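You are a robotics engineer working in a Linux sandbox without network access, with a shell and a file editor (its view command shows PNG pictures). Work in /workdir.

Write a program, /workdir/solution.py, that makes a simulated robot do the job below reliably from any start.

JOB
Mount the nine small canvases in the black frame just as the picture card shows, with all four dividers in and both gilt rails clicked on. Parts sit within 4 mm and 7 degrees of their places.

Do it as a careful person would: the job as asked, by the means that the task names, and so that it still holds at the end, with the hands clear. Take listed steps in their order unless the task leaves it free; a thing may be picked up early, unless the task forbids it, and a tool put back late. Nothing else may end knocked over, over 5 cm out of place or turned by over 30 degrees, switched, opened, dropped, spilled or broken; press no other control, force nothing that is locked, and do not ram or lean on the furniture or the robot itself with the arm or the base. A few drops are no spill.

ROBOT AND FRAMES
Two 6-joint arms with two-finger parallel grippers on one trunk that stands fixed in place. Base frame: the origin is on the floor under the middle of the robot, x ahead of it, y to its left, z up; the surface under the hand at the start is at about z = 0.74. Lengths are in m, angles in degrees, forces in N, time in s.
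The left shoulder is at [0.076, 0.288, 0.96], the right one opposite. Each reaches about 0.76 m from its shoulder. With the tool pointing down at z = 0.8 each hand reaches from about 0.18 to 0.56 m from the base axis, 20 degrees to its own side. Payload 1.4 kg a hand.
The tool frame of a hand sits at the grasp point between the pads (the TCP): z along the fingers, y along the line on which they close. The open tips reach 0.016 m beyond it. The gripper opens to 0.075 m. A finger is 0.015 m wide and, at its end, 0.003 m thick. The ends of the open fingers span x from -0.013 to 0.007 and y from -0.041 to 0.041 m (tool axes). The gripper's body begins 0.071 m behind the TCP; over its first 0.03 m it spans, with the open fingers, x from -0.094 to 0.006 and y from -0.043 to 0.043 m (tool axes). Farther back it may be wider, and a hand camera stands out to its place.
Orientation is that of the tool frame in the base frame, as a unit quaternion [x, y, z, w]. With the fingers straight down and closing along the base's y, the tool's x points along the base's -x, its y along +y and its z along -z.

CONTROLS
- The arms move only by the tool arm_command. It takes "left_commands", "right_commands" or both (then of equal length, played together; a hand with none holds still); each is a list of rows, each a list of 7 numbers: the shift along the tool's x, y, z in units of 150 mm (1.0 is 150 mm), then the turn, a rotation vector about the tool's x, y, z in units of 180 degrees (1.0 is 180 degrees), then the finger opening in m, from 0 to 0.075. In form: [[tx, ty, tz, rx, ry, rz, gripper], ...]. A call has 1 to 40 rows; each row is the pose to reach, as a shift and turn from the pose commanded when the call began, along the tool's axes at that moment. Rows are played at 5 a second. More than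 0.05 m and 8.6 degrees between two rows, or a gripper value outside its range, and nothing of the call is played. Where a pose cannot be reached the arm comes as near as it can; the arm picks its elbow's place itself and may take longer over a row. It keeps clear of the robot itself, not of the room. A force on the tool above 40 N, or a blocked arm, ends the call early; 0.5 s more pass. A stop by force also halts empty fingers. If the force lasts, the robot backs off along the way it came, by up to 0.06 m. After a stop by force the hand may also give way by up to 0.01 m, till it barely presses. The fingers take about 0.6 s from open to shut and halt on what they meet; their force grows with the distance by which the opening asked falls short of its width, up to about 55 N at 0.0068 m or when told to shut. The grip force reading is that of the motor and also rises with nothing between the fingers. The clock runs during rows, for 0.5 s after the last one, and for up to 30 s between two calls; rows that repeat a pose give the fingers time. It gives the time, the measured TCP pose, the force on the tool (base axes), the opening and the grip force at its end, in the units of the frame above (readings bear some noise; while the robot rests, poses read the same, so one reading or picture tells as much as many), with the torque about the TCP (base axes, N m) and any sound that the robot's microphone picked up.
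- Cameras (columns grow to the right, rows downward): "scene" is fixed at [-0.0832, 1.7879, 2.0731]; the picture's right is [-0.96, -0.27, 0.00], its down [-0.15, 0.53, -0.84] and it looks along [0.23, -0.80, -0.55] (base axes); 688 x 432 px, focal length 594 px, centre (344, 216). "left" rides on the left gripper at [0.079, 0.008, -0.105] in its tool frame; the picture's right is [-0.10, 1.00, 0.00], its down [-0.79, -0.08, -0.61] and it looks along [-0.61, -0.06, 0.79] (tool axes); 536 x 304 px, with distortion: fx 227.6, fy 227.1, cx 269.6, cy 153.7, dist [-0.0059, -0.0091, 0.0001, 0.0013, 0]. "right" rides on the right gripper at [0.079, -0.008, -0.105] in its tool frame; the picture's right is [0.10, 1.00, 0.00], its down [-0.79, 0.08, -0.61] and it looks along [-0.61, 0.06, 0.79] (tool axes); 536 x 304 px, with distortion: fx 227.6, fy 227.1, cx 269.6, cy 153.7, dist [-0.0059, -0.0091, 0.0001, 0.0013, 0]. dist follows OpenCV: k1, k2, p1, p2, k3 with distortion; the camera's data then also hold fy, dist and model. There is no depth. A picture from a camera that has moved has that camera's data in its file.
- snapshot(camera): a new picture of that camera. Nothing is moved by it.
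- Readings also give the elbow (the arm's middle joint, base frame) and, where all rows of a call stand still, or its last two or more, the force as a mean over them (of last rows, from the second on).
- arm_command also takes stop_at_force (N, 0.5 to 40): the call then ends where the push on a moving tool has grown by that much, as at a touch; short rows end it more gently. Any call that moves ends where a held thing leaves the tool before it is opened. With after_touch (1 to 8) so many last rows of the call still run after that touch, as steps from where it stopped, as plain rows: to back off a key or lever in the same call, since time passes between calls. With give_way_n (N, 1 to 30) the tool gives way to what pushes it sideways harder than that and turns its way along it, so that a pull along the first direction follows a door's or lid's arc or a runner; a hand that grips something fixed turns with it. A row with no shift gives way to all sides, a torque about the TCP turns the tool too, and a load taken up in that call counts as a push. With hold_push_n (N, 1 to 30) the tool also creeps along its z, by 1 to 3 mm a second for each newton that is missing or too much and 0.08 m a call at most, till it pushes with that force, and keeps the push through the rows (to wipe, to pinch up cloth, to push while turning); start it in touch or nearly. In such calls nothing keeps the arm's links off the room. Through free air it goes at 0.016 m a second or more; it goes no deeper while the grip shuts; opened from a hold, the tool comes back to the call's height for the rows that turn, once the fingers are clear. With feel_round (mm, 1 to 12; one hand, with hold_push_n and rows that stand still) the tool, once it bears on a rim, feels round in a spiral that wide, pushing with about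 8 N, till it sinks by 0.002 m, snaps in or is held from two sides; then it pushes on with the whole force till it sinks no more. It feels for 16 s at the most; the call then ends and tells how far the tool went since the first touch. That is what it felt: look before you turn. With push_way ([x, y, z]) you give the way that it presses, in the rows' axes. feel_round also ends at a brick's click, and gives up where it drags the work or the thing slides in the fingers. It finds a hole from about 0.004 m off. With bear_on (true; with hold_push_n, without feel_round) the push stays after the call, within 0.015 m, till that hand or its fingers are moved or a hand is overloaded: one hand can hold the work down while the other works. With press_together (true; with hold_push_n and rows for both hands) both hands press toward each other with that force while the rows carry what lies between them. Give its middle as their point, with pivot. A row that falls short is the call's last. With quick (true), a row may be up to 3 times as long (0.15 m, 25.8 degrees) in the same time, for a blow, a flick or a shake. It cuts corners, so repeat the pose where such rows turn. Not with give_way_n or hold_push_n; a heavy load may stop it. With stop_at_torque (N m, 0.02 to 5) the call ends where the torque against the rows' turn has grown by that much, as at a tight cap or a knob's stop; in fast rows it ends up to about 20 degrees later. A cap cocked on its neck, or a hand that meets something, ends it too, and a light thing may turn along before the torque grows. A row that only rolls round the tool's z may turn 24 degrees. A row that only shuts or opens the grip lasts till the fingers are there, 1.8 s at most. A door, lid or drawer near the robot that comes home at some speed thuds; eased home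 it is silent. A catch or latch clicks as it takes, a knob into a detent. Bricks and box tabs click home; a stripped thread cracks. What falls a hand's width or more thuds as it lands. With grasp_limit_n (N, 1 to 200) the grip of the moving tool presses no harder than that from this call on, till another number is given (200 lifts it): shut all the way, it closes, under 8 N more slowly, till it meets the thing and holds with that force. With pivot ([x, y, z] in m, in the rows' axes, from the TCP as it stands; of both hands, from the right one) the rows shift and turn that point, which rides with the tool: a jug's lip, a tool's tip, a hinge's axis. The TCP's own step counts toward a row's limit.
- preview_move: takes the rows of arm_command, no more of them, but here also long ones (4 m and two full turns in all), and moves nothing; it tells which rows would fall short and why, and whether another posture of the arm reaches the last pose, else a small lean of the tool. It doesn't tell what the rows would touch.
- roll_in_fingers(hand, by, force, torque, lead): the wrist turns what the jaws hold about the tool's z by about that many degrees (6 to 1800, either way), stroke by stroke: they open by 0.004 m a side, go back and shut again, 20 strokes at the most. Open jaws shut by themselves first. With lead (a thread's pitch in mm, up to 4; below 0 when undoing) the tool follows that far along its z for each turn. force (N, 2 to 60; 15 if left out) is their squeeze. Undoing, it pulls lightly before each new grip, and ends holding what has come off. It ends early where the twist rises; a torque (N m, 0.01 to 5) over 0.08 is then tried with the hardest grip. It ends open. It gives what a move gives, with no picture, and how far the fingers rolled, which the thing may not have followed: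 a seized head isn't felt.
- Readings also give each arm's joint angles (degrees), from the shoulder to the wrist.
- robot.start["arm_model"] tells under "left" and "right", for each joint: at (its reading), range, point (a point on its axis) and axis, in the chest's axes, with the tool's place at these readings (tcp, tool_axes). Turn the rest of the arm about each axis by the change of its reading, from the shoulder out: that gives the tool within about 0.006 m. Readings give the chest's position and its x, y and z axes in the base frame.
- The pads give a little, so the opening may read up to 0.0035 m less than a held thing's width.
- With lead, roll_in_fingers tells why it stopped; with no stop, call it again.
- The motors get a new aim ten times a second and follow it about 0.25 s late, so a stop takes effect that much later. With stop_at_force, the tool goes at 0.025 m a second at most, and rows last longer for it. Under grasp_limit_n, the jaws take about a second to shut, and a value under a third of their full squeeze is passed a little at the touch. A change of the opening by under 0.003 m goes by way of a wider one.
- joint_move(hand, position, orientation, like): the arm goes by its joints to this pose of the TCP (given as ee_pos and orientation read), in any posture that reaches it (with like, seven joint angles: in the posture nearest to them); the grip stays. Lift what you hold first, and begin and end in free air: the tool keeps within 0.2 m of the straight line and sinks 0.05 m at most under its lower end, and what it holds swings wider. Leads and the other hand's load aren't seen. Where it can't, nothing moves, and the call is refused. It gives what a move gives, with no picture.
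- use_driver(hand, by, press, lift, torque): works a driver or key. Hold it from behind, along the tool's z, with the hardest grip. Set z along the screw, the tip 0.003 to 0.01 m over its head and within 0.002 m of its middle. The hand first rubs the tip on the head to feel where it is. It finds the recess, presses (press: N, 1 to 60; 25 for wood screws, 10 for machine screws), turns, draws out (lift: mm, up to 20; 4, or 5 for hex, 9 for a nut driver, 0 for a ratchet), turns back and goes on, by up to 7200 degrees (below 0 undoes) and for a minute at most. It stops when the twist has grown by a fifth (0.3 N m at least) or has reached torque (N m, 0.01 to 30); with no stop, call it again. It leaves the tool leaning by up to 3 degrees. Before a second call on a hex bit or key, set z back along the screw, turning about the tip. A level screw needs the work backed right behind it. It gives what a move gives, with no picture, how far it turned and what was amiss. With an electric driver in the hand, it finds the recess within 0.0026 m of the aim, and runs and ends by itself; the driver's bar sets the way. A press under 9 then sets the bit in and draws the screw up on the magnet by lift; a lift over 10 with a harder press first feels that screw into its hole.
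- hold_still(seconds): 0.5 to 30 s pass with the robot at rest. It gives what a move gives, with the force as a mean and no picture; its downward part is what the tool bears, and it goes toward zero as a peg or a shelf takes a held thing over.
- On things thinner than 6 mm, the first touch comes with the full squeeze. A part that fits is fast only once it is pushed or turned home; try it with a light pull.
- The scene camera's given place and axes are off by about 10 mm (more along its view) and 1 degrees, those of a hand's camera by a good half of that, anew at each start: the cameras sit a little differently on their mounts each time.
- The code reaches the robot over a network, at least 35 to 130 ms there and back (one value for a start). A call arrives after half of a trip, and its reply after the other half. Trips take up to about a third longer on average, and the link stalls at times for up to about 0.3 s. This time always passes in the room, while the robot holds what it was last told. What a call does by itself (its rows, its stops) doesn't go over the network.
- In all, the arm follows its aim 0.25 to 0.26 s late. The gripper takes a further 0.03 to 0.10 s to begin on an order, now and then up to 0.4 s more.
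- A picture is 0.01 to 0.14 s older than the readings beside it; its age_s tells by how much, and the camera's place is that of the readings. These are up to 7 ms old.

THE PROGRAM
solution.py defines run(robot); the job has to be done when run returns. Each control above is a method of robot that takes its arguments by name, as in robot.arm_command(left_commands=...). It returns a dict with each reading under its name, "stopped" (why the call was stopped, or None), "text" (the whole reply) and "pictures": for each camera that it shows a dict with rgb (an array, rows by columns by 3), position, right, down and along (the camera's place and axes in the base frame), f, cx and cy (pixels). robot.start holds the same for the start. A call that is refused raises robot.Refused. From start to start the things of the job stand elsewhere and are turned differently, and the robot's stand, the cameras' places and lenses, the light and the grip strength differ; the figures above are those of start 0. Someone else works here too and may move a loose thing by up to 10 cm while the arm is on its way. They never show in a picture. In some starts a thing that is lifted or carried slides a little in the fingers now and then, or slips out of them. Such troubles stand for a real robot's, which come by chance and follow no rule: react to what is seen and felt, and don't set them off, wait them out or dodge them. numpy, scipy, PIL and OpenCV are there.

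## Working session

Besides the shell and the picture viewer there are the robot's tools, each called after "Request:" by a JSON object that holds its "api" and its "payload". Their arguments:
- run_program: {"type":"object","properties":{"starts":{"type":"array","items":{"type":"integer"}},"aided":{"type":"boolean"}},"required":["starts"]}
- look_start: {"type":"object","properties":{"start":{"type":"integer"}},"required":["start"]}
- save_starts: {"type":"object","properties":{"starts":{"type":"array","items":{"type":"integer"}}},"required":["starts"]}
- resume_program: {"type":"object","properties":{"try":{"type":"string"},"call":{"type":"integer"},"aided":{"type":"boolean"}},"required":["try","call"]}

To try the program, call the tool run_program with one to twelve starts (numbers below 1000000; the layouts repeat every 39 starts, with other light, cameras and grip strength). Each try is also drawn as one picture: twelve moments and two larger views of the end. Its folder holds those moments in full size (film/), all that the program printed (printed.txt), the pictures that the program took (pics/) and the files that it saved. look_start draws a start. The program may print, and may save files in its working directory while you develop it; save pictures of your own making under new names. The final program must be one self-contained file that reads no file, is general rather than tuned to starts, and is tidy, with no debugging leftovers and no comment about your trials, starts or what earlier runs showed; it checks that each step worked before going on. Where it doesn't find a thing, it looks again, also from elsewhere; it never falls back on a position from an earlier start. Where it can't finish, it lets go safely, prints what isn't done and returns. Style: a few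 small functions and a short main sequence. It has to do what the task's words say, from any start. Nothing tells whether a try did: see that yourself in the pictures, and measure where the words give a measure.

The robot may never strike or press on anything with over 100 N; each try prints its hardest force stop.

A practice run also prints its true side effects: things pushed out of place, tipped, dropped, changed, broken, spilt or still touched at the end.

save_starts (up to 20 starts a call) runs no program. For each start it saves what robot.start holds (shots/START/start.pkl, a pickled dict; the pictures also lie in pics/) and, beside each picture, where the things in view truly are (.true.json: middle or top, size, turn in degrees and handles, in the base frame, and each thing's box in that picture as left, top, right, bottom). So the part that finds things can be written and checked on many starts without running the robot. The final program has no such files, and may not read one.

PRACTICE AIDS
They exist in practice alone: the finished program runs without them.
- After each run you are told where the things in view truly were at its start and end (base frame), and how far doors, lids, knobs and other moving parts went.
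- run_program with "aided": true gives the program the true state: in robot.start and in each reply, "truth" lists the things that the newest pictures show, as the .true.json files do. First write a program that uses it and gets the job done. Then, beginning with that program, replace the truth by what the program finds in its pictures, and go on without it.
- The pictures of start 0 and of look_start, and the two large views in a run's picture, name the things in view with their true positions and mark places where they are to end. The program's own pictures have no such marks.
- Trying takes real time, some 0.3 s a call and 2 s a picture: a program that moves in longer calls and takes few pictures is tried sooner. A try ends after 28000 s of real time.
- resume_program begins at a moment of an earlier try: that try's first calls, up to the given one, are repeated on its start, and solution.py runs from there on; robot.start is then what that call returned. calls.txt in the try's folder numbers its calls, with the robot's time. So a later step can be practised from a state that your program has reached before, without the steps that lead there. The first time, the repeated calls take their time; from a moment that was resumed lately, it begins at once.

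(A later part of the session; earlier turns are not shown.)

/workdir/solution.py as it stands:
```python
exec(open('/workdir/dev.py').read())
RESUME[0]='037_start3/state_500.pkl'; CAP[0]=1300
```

```bash
cd /workdir && sed -n 1330,2000p final.py
```

```text
        for kinds in (DIVIDERS, (RAIL,)):
            if set(shapes) & set(kinds):
                found += find_bars(view, kinds, middle, 0.3, heights)
        return sorted((seen for seen in found if seen.quality > 0.22 and self.is_on_bench(seen)),
                      key=lambda seen: -seen.quality)

    def is_known(self, seen):
        """Whether a sighting shows a part whose place is known."""
        is_bar = seen.shape in BARS
        for part in self.parts:
            if part.pose is not None and (part.shape in BARS) == is_bar:
                T = part.pose if part.place is None else self.frame @ part.place
                spots = np.array([seen.pose, sighted(seen.eye, seen.pose, T[2, 3])])[:, :3, 3]
                over = np.abs(apply(inverse(T), spots))[:, :2] < part.shape.half + (0.007, 0.015)
                alike = abs(T[:3, 0] @ seen.pose[:3, 0]) > 0.9 if is_bar else seen.quality < 0.68
                if alike and over.all(1).any():
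                    return True
        return False

    def adopt(self, found, doubt=0.0):
        """Gives the missing parts the poses of their sure sightings; returns the unsure ones."""
        for seen in found:
            part = next((part for part in self.missing() if part.shape is seen.shape), None)
            sure = seen.quality > (0.55 if seen.shape in BARS else 0.68) - doubt
            if part and sure and not self.is_known(seen):
                beside = [(self.frame, FRAME.half, 1)]
                beside += [(other.pose, other.shape.half, 1) for other in self.loose()]
                height = seen.pose[2, 3] - BENCH
                on_rest = part.shape in DIVIDERS and abs(height - REST_HEIGHT) < 0.005
                part.askew = (intrusion(seen.pose, outline(part.shape), beside) > 0
                              or (height > 0.005 and not on_rest))
                part.pose, part.just_found = seen.pose, doubt > 0
                if on_rest and not part.askew:
                    self.add_rest(part)
        wanted = [part.shape for part in self.missing()]
        return [seen.pose for seen in found if seen.shape in wanted and not self.is_known(seen)]

    def add_rest(self, divider):
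        self.fixed.append((levelled(divider.pose, BENCH), np.array([0.024, 0.075]), REST_HEIGHT))

    def survey(self):
        """Finds the parts, the rest under the dividers and the free part of the bench."""
        left, right = ([self.look_from(arm, station) for station in SURVEY] for arm in self.arms)
        found = [seen for views, shapes in ((left, BARS), (right, CANVASES))
                 for view in views for seen in self.detect(view, shapes)]
        found.sort(key=lambda seen: -seen.quality)
        rest, quality = find_rest(left, found)
        if quality > 0.5:
            for part, (_, place) in zip(self.parts, ON_REST):
                part.pose = rest @ place
                self.add_rest(part)
        self.hints = self.adopt(found)[:6]
        self.locate()
        self.edge = find_bench_edge(left + right)
        self.left.glare = self.right.glare = find_glare(left + right)
        ys = np.concatenate([apply(part.pose, outline(part.shape))[:, 1] for part in self.loose()])
        self.span = max(ys.min(), -0.5), min(ys.max() + 0.02, 0.5)
        for part in self.loose():
            if part.shape in DIVIDERS and part.pose[2, 3] < BENCH + 0.007:
                self.add_rest(part)

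    def forget(self, part, hint):
        """Notes that a part has to be looked for. Those like it may have moved along with it."""
        kinds = DIVIDERS if part.shape in DIVIDERS else (part.shape,)
        alike = [other for other in self.loose(part) if other.shape in kinds]
        self.hints += [hint] + [other.pose for other in alike]
        for other in (part, *alike):
            other.pose = None

    def look_closely(self, T, ways):
        """A close picture of what lies round a pose, not from the ways of earlier ones."""
        size = 0.1 if any(part.shape in BARS for part in self.missing()) else 0.07
        square = np.array([(x, y, 0) for x in (-1, 1) for y in (-1, 1)])
        points = np.r_[size * square, 0.03 * square, 0.01 * square] + (*T[:2, 3], BENCH + 0.01)
        return self.look_at(points, lambda eyes: sum(3 * (unit(eyes) @ way > 0.94) for way in ways))

    def locate(self):
        """Looks for the missing parts: near the hints first, then all over the bench."""
        arms, looks = self.arms[::-1], []
        if any(part.shape in BARS for part in self.missing()):
            arms = self.arms
            self.check_frame()
        stations = [(arm, station) for tour in (SURVEY, CLOSER) for arm in arms for station in tour]
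        while self.missing():
            shapes = [part.shape for part in self.missing()]
            if self.hints:
                T = self.hints.pop(0)
                earlier = [way for spot, way in looks if distance(spot, T) < 0.05]
                if len(earlier) < 2:
                    view = self.look_closely(T, earlier)
                    looks.append((T, unit(view.camera[:3, 3] - T[:3, 3])))
                    self.hints += self.adopt(self.detect(view, shapes, self.heights_at), 0.14)[:1]
            elif stations:
                view = self.look_from(*stations.pop(0))
                self.hints = self.adopt(self.detect(view, shapes, self.heights_at))[:2]
            else:
                raise Lost(f'a {shapes[0].name} is not found')
        self.hints = []


# ---------------------------------------------------------------- taking and setting down

class Hold:
    """A part in a hand. Facing turns its axes so that x points the way that the hand faces."""

    def __init__(self, arm, part, grip):
        self.arm, self.part, self.shape = arm, part, part.shape
        self.facing = turn(0, 0, 90 * round(yaw_of(grip) / 90))
        self.in_hand = inverse(grip)

    @property
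    def pose(self):
        return self.arm.hand @ self.in_hand

    @property
    def gripped(self):
        return abs(self.arm.gap - width(self.shape) + 0.001) < 0.0035

    def hand_for(self, T):
        return T @ inverse(self.in_hand)

    def between(self, A, B):
        """Shift and turn from one pose of the part to another, in the axes that the hand faces."""
        return to_vector(inverse(A @ self.facing) @ B @ self.facing)

    def spread(self, along, across, up, roll, pitch, yaw):
        if abs(self.facing[0, 0]) < 0.5:
            return across, along, up, pitch, roll, yaw
        return along, across, up, roll, pitch, yaw

    def see(self, view, others):
        """Corrects how the part lies in the fingers from a picture."""
        shape = self.shape
        if not self.gripped:
            raise Trouble(f'the {shape.name} is not in the fingers')
        if shape in BARS:
            spread = self.spread(0.002, 0.001, 0.0003, 0.3, 0.3, 1)
            seen, quality = view.fit(shape, self.pose, spread, others, (8, 5, 3, 2, 2))
            slid, ends = view.slide(shape, seen, 0.012, 0, others)
            if ends > view.slide(shape, seen, 0.0015, 0, others)[1] + 0.15:
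                seen, quality = view.fit(shape, slid, spread, others, (4, 3, 2, 2))
        else:
            spread = self.spread(0.002, 0.001, 0.001, 0.5, 1.5, 1)
            nudges = [shift(*x * self.facing[:3, 0]) for x in (-0.016, -0.008, 0.008, 0.016)]
            seen, quality = view.seek(shape, self.pose, spread, others, nudges, 0.4)
        if quality > 0.4:
            self.in_hand = inverse(view.hand) @ seen
        self.arm.load = apply(self.in_hand, outline(shape))

    def level(self):
        """Takes the part to have turned level between the pads, as it does when pressed down."""
        hand = self.arm.hand
        about = levelled(hand, hand[2, 3] - 0.012)
        pitch = to_vector(inverse(about) @ self.pose @ self.facing)[4]
        self.in_hand = inverse(hand) @ about @ turn(0, -pitch, 0) @ inverse(about) @ self.pose


def release(bench):
    """Opens the fingers a little and lifts them off the part."""
    hold, bench.hold = bench.hold, None
    arm, hold.arm.load = hold.arm, np.zeros((0, 3))
    if hold.part.pose is not None:
        hold.part.pose = hold.pose
    arm.fingers(max(width(hold.shape), arm.gap) + 0.006)
    arm.move(LIFT @ arm.goal)


def see_loose(bench, view, part):
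    """Corrects a loose part's pose from close by; one that is not there becomes a missing one."""
    shape, scene, trusted, part.just_found = part.shape, bench.scene(part), part.just_found, False
    if shape in BARS:
        seen, quality = fit_bar(view, shape, part.pose, 0.004 if part.askew else 0.015, scene)
        if not part.askew:
            quality = min(quality, 0.25 + view.slide(shape, seen, 0.003, 0.0015, scene)[1])
    else:
        steps, spread = np.linspace(-0.02, 0.02, 5), (0.01, 0.01, 0.005, 0.5, 0.5, 4)
        nudges = [shift(x, y, 0) for x in steps for y in steps]
        seen, quality = view.seek(shape, part.pose, spread, scene, nudges, 0.7)
        motifs = motif_turns(view, shape, seen) + [0.25, 0, 0, 0]
        seen, quality = seen @ turn(0, 0, 90 * motifs.argmax()), min(quality, 0.15 + motifs.max())
    clear = shape in DIVIDERS and quality > 0.5 and not part.askew
    kind = divider_kind(view, seen) if clear else shape
    others = [other for other in bench.loose(part) if other.shape is kind and kind is not shape]
    if others:
        bench.forget(part, part.pose)
        others[0].pose, others[0].askew = seen, False
    elif quality > 0.45:
        part.pose = seen
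    elif not trusted:
        bench.forget(part, part.pose)
    return part.pose is not None


def close_in(bench, hold, grip):
    """Lowers the open fingers round a part by sight."""
    arm, part, spread = hold.arm, hold.part, (0.003, 0.003, 0.002, 0.3, 0.3, 2)
    for _ in range(2):
        arm.settle(levelled(part.pose, part.pose[2, 3]) @ grip, 0.0015)
        view = arm.look()
        seen, quality = view.fit(part.shape, part.pose, spread, bench.scene(part), (6, 4, 2, 2))
        part.pose = seen if quality > 0.4 else part.pose
        miss = hold.between(hold.pose, part.pose)
        if np.abs(miss[:3]).max() < 0.003:
            return
    if miss[2] < -0.005:
        raise Trouble(f'the fingers do not get round the {part.shape.name}')


def opening_for(bench, part, hand):
    """The widest opening at which the fingers get round a part without meeting its neighbours."""
    openings = width(part.shape) + np.array([0.018, 0.012, 0.007])
    depths = [intrusion(hand, hand_points(opening), bench.obstacles(part)) for opening in openings]
    return openings[np.argmin(np.maximum(depths, -0.003))]


def pick(bench, arm, part, grip):
    """Takes a part and lifts it; tells whether it lay where it was thought."""
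    deeper = min(0.004 + 0.004 * part.misses, 0.014) if part.askew else 0.0015 * (part.misses > 0)
    planned, grip = part.pose, shift(0, 0, -deeper) @ grip
    opening = opening_for(bench, part, planned @ grip)
    bench.use(arm).opening = OPEN if part.shape in DIVIDERS else opening
    arm.travel(LIFT @ planned @ grip)
    if (not see_loose(bench, arm.look(), part) or distance(part.pose, planned) > 0.015
            or np.abs(part.pose - planned)[:2, :2].max() > 0.15):
        return False
    if part.shape in DIVIDERS:
        arm.fingers(opening)
    hold = Hold(arm, part, grip)
    if part.askew:
        hand = levelled(part.pose, part.pose[2, 3]) @ grip
        arm.settle(shift(0, 0, 0.016 + deeper) @ hand, 0.0015)
        arm.move(hand, 0.004)
    else:
        close_in(bench, hold, grip)
    kept = from_vector(hold.between(hold.pose, part.pose) * [1, 0, 1, 0, 1, 0])
    hold.in_hand, bench.hold = inverse(grip) @ hold.facing @ kept @ inverse(hold.facing), hold
    arm.fingers(0)
    if not hold.gripped:
        part.misses += 1
        raise Trouble(f'the fingers missed the {part.shape.name}')
    arm.move(LIFT @ arm.goal)
    hold.see(arm.look(), bench.scene(part))
    return True


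def line_up(bench, place, tolerance):
    """Brings the held part to a pose in the frame by sight; tells whether the frame was there."""
    hold, arm = bench.hold, bench.hold.arm
    for _ in range(4):
        view = arm.look()
        if not bench.see_frame(view, [(hold.shape, hold.pose)]):
            return False
        hold.see(view, [(bench.body, bench.frame)])
        miss = to_vector(inverse(bench.frame @ place) @ hold.pose)
        at_ends = abs(np.radians(miss[5])) * hold.shape.half[1]
        if max(np.hypot(*miss[:2]), at_ends) < tolerance and abs(miss[2]) < 0.002:
            break
        arm.settle(hold.hand_for(bench.frame @ place), 0.6 * tolerance)
    return True


def best_spot(bench):
    """The free spot on the bench that the held part is most easily set down on."""
    hold = bench.hold
    spots = np.array([T for T in bench.free_spots(hold.part) if T[2, 3] < BENCH + 0.008])
    ways = np.linalg.norm(spots[:, :3, 3] - hold.pose[:3, 3], axis=1)
    return spots[np.argmin(effort(hold.arm, hold.hand_for(spots)) + 5 * ways)]


def set_down(bench, spot):
    """Sets the held part down on the bench or the frame's rim."""
    hold, arm, part = bench.hold, bench.hold.arm, bench.hold.part
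    arm.travel(hold.hand_for(LIFT @ spot))
    if spot[2, 3] > BENCH + 0.008:
        place = inverse(bench.frame) @ spot
        if not line_up(bench, shift(0, 0, 0.008) @ place, 0.002):
            bench.find_frame_again(arm)
            set_down(bench, best_spot(bench))
            return
        spot = bench.frame @ place
    else:
        arm.settle(hold.hand_for(shift(0, 0, 0.008) @ spot), 0.003)
    down = hold.hand_for(spot)
    press = shift(*arm.pressed(down))
    rows = arm.path(arm.goal, press @ press @ down, 0.002)
    arm.play(stirred(rows, [0.003] * len(rows)) + [press @ down] * 2)
    too_high = hold.pose[2, 3] > spot[2, 3] + 0.008
    release(bench)
    part.pose, part.askew, part.misses = levelled(part.pose, spot[2, 3]), False, 0
    if too_high:
        bench.fixed.append((levelled(spot, BENCH), np.array([0.01, 0.01]), 0.005))
        bench.forget(part, spot)


def let_go(bench):
    """After trouble: sets down what is still held and lifts the empty hand. A part that was in
    the fingers has to be looked for."""
    hold = bench.hold
    if hold and hold.gripped:
        with contextlib.suppress(Trouble, Lost):
            hold.arm.move(hold.arm.within(LIFT @ hold.arm.goal))
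            set_down(bench, best_spot(bench))
    if bench.hold:
        bench.forget(hold.part, hold.pose)
        with contextlib.suppress(Trouble):
            release(bench)
    for arm in bench.busy:
        with contextlib.suppress(Trouble):
            arm.move(arm.within(shift(0, 0, max(BENCH + 0.1 - arm.hand[2, 3], 0)) @ arm.hand))


# ---------------------------------------------------------------- bringing things within reach

def hook_pose(bench, arm, part):
    """The shut fingers over a canvas's far edge, or on its top where they get no farther, as
    steeply as the arm's reach allows; and the pull that brings the canvas nearer."""
< truncated lines 317-328 >
...(intrusion(hands, hand_points(0)[-12:], obstacles) > 0)
            + 500 * np.maximum(0.01 - arm.rooms(hands)[1], 0))
    return hands[cost.argmin()], shift(*-0.05 * out)


def fetch(bench, part):
    """Draws a canvas that is too far to grasp a little nearer."""
    arm = bench.use(min(bench.arms, key=lambda arm: np.linalg.norm(part.pose[:3, 3] - arm.base)))
    arm.opening, planned = 0, part.pose
    arm.travel(arm.within(LIFT @ hook_pose(bench, arm, part)[0], 4))
    if not see_loose(bench, arm.look(), part) or distance(part.pose, planned) > 0.025:
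        return
    hand, pull = hook_pose(bench, arm, part)
    arm.settle(shift(0, 0, 0.012) @ hand, 0.003)
    on_top = distance(hand @ shift(0, 0, TIP), part.pose) < 0.02
    down = shift(*(3 if on_top else 1.5) * arm.pressed(pull @ hand)) @ hand
    arm.play(arm.path(arm.goal, down, 0.006) + [down] * 2 + arm.path(down, pull @ down, 0.005))
    arm.move(LIFT @ pull @ hand)
    part.pose = pull @ part.pose


def way_for_frame(bench):
    """The way that the frame is best slid along, or None, and the parts that lie in that way."""
    frame, ideal, points = bench.frame, max(0.38, bench.edge + 0.11), outline(FRAME)

    def awkward(T):
        ahead = T[0, 3] - ideal
        return (ahead / (0.025 if ahead < 0 else 0.04)) ** 2 + abs(T[1, 3] + 0.01) / 0.1

    options = [(awkward(frame) - 1, None, [])]
    for x, y in itertools.product((-0.02, -0.01, 0, 0.02, 0.05), np.arange(-0.06, 0.061, 0.02)):
        way = np.array([shift(share * (ideal + x - frame[0, 3]), share * y, 0) @ frame
                        for share in np.linspace(0.3, 1, 5)])
        blocking = [part for part in bench.loose() if part.pose[2, 3] < BENCH + 0.007
                    and intrusion(way, points, [block(part.shape, part.pose)]).max() > -0.008]
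        if intrusion(way, points, bench.fixed).max() < -0.008:
            options.append((awkward(way[-1]) + 0.7 * len(blocking), way, blocking))
    return min(options, key=lambda option: option[0])[1:]


def slide_frame(bench, target):
    """Grips the frame's rim and slides the frame to a target."""
    planned, opening = bench.frame, width(FRAME) + 0.014
    cost, arm, grip, _, _ = plan_hop(bench.arms, FRAME, planned, [target], [], bench.obstacles(),
                                     bench.slides - 1)
    if cost == np.inf:
        return
    bench.use(arm).opening = opening
    arm.travel(LIFT @ planned @ grip)
    if bench.see_frame(arm.look()) and distance(bench.frame, planned) < 0.02:
        arm.settle(levelled(bench.frame, bench.frame[2, 3]) @ grip, 0.002)
        arm.fingers(0)
        in_hand, way = inverse(arm.hand) @ bench.frame, (target - planned)[:3, 3]
        try:
            arm.play([shift(*share * way) @ arm.goal for share in (*np.linspace(0, 1, 25), 1, 1)])
        finally:
            arm.fingers(opening)
            bench.frame = levelled(arm.hand @ in_hand, BENCH)
            arm.move(LIFT @ arm.goal)
    if not bench.see_frame(arm.look()):
        bench.find_frame_again(arm)


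# ---------------------------------------------------------------- mounting and checking

# A stroke is a list of (rows, across, height over the rim, roll, pitch, push, stir, sweep) in mm,
# degrees and N. A divider dips one lower edge into its slots and is led against their walls.
DIVIDER_STROKE = (
    (0, -2, 5, 10, 0, 0, 3, 0), (6, -2, -1, 10, 1.2, 0.5, 3, 0), (7, -2, -2, 10, 1.8, 1.5, 2, 3.5),
    (7, -2, -3, 10, 0.8, 2, 2, 3.5), (12, 5, -5, 10, 1.8, 2, 2, 3.5), (9, 2, -8, 2, 3.5, 2.5, 3, 3),
    (6, 0, -10, 0, 4.5, 3, 3, 0), (3, 0, -10, 0, 4.5, 2, 0, 0))
CANVAS_STROKE = (
    (0, 0, 4, 0, 0, 0, 3, 0), (9, 0, -3, 0, 0, 0, 4, 0), (9, 0, -10, 0, 0, 1.5, 5, 0),
    (3, 0, -10, 0, 0, 1, 0, 0))
RAIL_STROKE = (
    (0, 0, 4, 0, 0, 0, 3, 0), (9, 0, -2, 0, 0.7, 0, 4, 0), (12, 0, -7, 0, 1.5, 1.5, 5, 2),
    (9, 0, -7, 0, 2, 8, 4, 0), (3, 0, -7, 0, 2, 8, 0, 0), (3, 0, -7, 0, 2, 1, 0, 0))
# For each shape: the height of the rim, the height under which the part has gone in, the stroke.
STROKES = {SHORT: (0.01, 0.009, DIVIDER_STROKE), LONG: (0.005, 0.0045, DIVIDER_STROKE),
           RAIL: (0.007, 0.0032, RAIL_STROKE),
           **dict.fromkeys(CANVASES, (0.01, 0.0045, CANVAS_STROKE))}


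def stroke(bench, place):
    """The held part's way into its place, in the frame's axes, with each row's push and stir."""
    hold, shape = bench.hold, bench.hold.shape
    rim, _, keys = STROKES[shape]
    rows = np.concatenate([np.linspace(a[1:], b[1:], b[0] + 1)[:-1]
                           for a, b in zip(keys, keys[1:])])
    wall = np.sign(apply(inverse(bench.frame @ place @ hold.facing), hold.arm.base)[1])
    pivot = shift(inverse(hold.in_hand @ hold.facing)[0, 3], wall * shape.half[0],
                  0.005 * (shape is LONG))
    way = [place @ hold.facing
           @ shift(sweep / 1000 * np.sin(k * 0.9), wall * across / 1000, max(rim + up / 1000, 0))
           @ pivot @ turn(-wall * roll, pitch, 0) @ inverse(pivot) @ inverse(hold.facing)
           for k, (across, up, roll, pitch, _, _, sweep) in enumerate(rows)]
    return way, rows[:, 4], rows[:, 5] / 1000


def jog(hold, seat):
    """Shoves a divider to and fro between loose fingers, so that a raised end drops in."""
    arm = hold.arm
    arm.goal, arm.trim = arm.hand, np.zeros(6)
    arm.fingers(width(hold.shape) + 0.0016)
    rows = [hold.hand_for(seat @ shift(x, 0, 0.003))
            for x in 0.0055 * np.sin(np.linspace(0, 2 * np.pi, 34))]
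    arm.play(stirred(rows, [0.002] * len(rows)))


def insert(bench, place):
    """Lines the held part up with its place and works it in; tells whether it went down."""
    hold, arm, clicks = bench.hold, bench.hold.arm, bench.clicks
    rim, entered, _ = STROKES[hold.shape]
    way, pushes, stirs = stroke(bench, place)
    arm.travel(hold.hand_for(LIFT @ bench.frame @ place))
    for attempt in range(3):
        if attempt:
            arm.move(hold.hand_for(shift(0, 0, 0.006) @ bench.frame @ way[0]))
        if not line_up(bench, way[0], 0.0007):
            arm.move(LIFT @ arm.goal)
            bench.find_frame_again(arm)
            return False
        give = arm.pressed(arm.hand)
        hands = [shift(*push * give) @ hold.hand_for(bench.frame @ T)
                 for T, push in zip(way, pushes)]
        arm.play(stirred(hands, stirs * (1 + attempt / 2)))
        hold.level()
        view = arm.look()
        bench.see_frame(view, [(hold.shape, hold.pose)])
        height = hold.between(bench.frame @ place, hold.pose)[2]
        if hold.shape in DIVIDERS and 0.2 * rim < height < entered:
            jog(hold, bench.frame @ place)
        if height < entered or bench.clicks > clicks:
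            return True
        if hold.shape is RAIL:
            hold.in_hand = hold.in_hand @ shift(0, 0, np.clip(rim - height, -0.004, 0.002))
    arm.move(LIFT @ arm.goal)
    return False


def press_home(bench, place, clicks):
    """Presses on a rail with the shut fingers until that many rails are clicked on."""
    for push in (8, 14):
        if bench.clicks >= clicks:
            return
        seat = bench.frame @ place
        arm, grip = min(itertools.product(bench.arms, grips(RAIL)), key=lambda choice:
                        effort(choice[0], seat @ choice[1]) - (choice[0] in bench.busy))
        bench.use(arm).opening = 0
        arm.travel(LIFT @ seat @ grip)
        if not bench.see_frame(arm.look(), [(RAIL, seat)]):
            bench.find_frame_again(arm)
            continue
        top = shift(0, 0, 0.008) @ bench.frame @ place @ grip
        arm.settle(shift(0, 0, 0.008) @ top, 0.002)
        forces = np.r_[np.linspace(0, push, 12), [push] * 4, np.linspace(push, 0, 4)]
        rows = [shift(*force * arm.pressed(top)) @ top for force in forces]
        arm.play(stirred(rows, [0.002] * len(rows)))
        arm.move(LIFT @ top)


def side_views(bench, place, points):
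    """Two pictures of a place in the frame from either side, each with the frame's pose in it."""
    views = []
    for side in (1, -1):
        view = bench.check_frame(apply(place, points), lambda eyes: 4 * np.abs(
            unit(eyes) @ (bench.frame @ place)[:3, 0] - 0.5 * side))
        views.append((view, bench.frame))
    return views


def sits(bench, shape, place, views):
    """Whether a part sits in its place. An end that lies too high shows off to either side."""
    ends = np.array([(0, y, shape.height) for y in (-shape.half[1], shape.half[1])])
    offsets, slopes, qualities, motifs = [], [], [], []
    for view, frame in views:
        seat, spread = frame @ place, (0.004, 0.003, 0.0001, 0.05, 0.05, 3)
        seen, quality = view.fit(shape, seat, spread, [(bench.body, frame)], (8, 5, 3, 2))
        points = apply(inverse(seat) @ seen, ends)
        rays = apply(inverse(seat), view.camera[:3, 3]) - points
        offsets.append(points - ends)
        slopes.append(rays / rays[:, 2:])
        qualities.append(quality)
        motifs.append(motif_turns(view, shape, seen) if shape in CANVASES else np.eye(4)[0])
    apart, parallax = (slopes[0] - slopes[1])[:, 0], (offsets[1] - offsets[0])[:, 0]
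    heights = parallax * apart / (apart ** 2 + 0.05)
    off, motifs = np.mean(offsets, 0) + np.mean(slopes, 0) * heights[:, None], np.max(motifs, 0)
    return (min(qualities) > 0.3 and np.mean(qualities) > 0.53
            and motifs[0] > max(0.15, *motifs[1:]) and heights.max() < 0.003
            and np.abs(off[:, 0]).max() < 0.0033 and abs(off[:, 1].mean()) < 0.0038)


def confirm(bench, part, place, clicked):
    """Looks whether a part sits in its place, and notes it as mounted or as lying askew."""
    bench.set_place(part, place)
    try:
        views = side_views(bench, place, outline(part.shape, 0.015))
    finally:
        bench.set_place(part, None)
    if sits(bench, part.shape, place, views) or clicked:
        bench.set_place(part, place)
    else:
        part.pose = bench.frame @ shift(0, 0, 0.002) @ place
        part.askew, part.failures = True, part.failures + 1


def mount(bench, place):
    """Puts the held part in its place and checks it; one that does not go in is set aside."""
    part, clicks = bench.hold.part, bench.clicks
    if insert(bench, place):
        release(bench)
        if part.shape is RAIL:
            press_home(bench, place, clicks + 1)
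        confirm(bench, part, place, bench.clicks > clicks)
    else:
        part.failures += 1
        set_down(bench, best_spot(bench))


def inspect(bench):
    """Presses home a rail that has come off its pins, and looks once more at the canvases and
    rails; those that do not sit count as loose again."""
    for place in bench.places[RAIL]:
        press_home(bench, place, 2)
    views = side_views(bench, pose(), WHOLE_FRAME)
    for part in bench.parts:
        if part.shape not in DIVIDERS:
            place = part.place
            bench.set_place(part, None)
            if sits(bench, part.shape, place, views):
                bench.set_place(part, place)
            else:
                confirm(bench, part, place, part.shape is RAIL and bench.clicks == 2)


# ---------------------------------------------------------------- the job

def open_places(bench, part):
    """The places in the frame that are open for a part."""
    taken = [other.place for other in bench.mounted() if other.shape is part.shape]
    yaws = (0, 180) if part.shape in BARS else (0,)
    return [place @ turn(0, 0, yaw) for place in bench.places[part.shape] for yaw in yaws
            if all(distance(place, other) > 0.01 for other in taken)]


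def plan(bench, part, goals, spots):
    obstacles = bench.obstacles(part)
    if part.pose[2, 3] < BENCH + 0.004:
        obstacles.append(block(FRAME, bench.frame))
    return plan_hop(bench.arms, part.shape, part.pose, goals, spots, obstacles, part.failures)


def advance(bench, part, clear_of=()):
    """Moves a part once: into its place, or to where it lies flat, can be taken better or is
    clear of the frame's way."""
    bench.current, part.moves = part, part.moves + 1
    if part.moves > 24:
        raise Lost(f'a {part.shape.name} does not go into its place')
    spots, places = bench.free_spots(part, clear_of), open_places(bench, part)
    aside = part.askew or len(clear_of)
    goals, stops = (spots, []) if aside else ([bench.frame @ place for place in places], spots)
    cost, arm, grip, target, final = plan(bench, part, goals, stops)
    if cost > 16 and part.shape in CANVASES and part.pose[0, 3] > 0.46 and not aside:
        fetch(bench, part)
    elif cost == np.inf:
        raise Lost(f'no way is found to move a {part.shape.name}')
    elif pick(bench, arm, part, grip):
        if aside or not final:
            set_down(bench, target)
        else:
            mount(bench, min(places, key=lambda T: np.abs(bench.frame @ T - target).sum()))


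def next_part(bench):
    """What lies askew; then grey dividers, white ones, the canvases from near to far, rails."""
    def rank(part):
        return (not part.askew, {SHORT: 0, LONG: 1, RAIL: 3}.get(part.shape, 2),
                part is not bench.current, np.linalg.norm(part.pose[:3, 3] - bench.right.base))
    return min(bench.loose(), key=rank)


def next_step(bench):
    """Moves a part, or the frame: till it holds a canvas, it is kept where both arms work well."""
    part, way, blocking = next_part(bench), None, []
    no_canvas = all(other.shape in BARS for other in bench.mounted())
    if no_canvas and bench.slides < 8 and not part.askew:
        way, blocking = way_for_frame(bench)
    if way is None:
        advance(bench, part)
    elif blocking:
        advance(bench, min(blocking, key=lambda part: part.pose[1, 3]), way)
    else:
        bench.current, bench.slides = None, bench.slides + 1
        slide_frame(bench, way[-1])


def prepare(bench):
    for arm in bench.arms:
        bench.calibrate(arm)
    bench.read_card()
    bench.survey()


def assemble(bench):
    for _ in range(200):
        try:
            bench.locate()
            if not bench.loose():
                inspect(bench)
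            if not bench.loose():
                return
            next_step(bench)
        except Trouble as trouble:
            print('A step is taken again:', trouble)
            if bench.current:
                bench.current.failures += 1
            let_go(bench)


def tell(bench):
    left_out = [part.shape.name for part in bench.parts if part.place is None]
    if left_out or bench.clicks < 2:
        print(f"Not mounted: {', '.join(left_out) or 'none'}. Rails clicked on: {bench.clicks}.")
    else:
        print('All parts are mounted, and both rails are clicked on.')


def run(robot):
    bench = Bench(robot)
    try:
        prepare(bench)
        assemble(bench)
    except (Trouble, Lost, robot.Refused) as reason:
        print('Stopped:', reason)
        let_go(bench)
    with contextlib.suppress(Trouble):
        bench.use(None)
    tell(bench)
```

```bash
cd /workdir && cp full.py solution.py && rm -rf src_039 && cp -r src src_039 && df -h . | tail -1
```

```text
/dev/vda        252G  5.9G   76G   8% /
```

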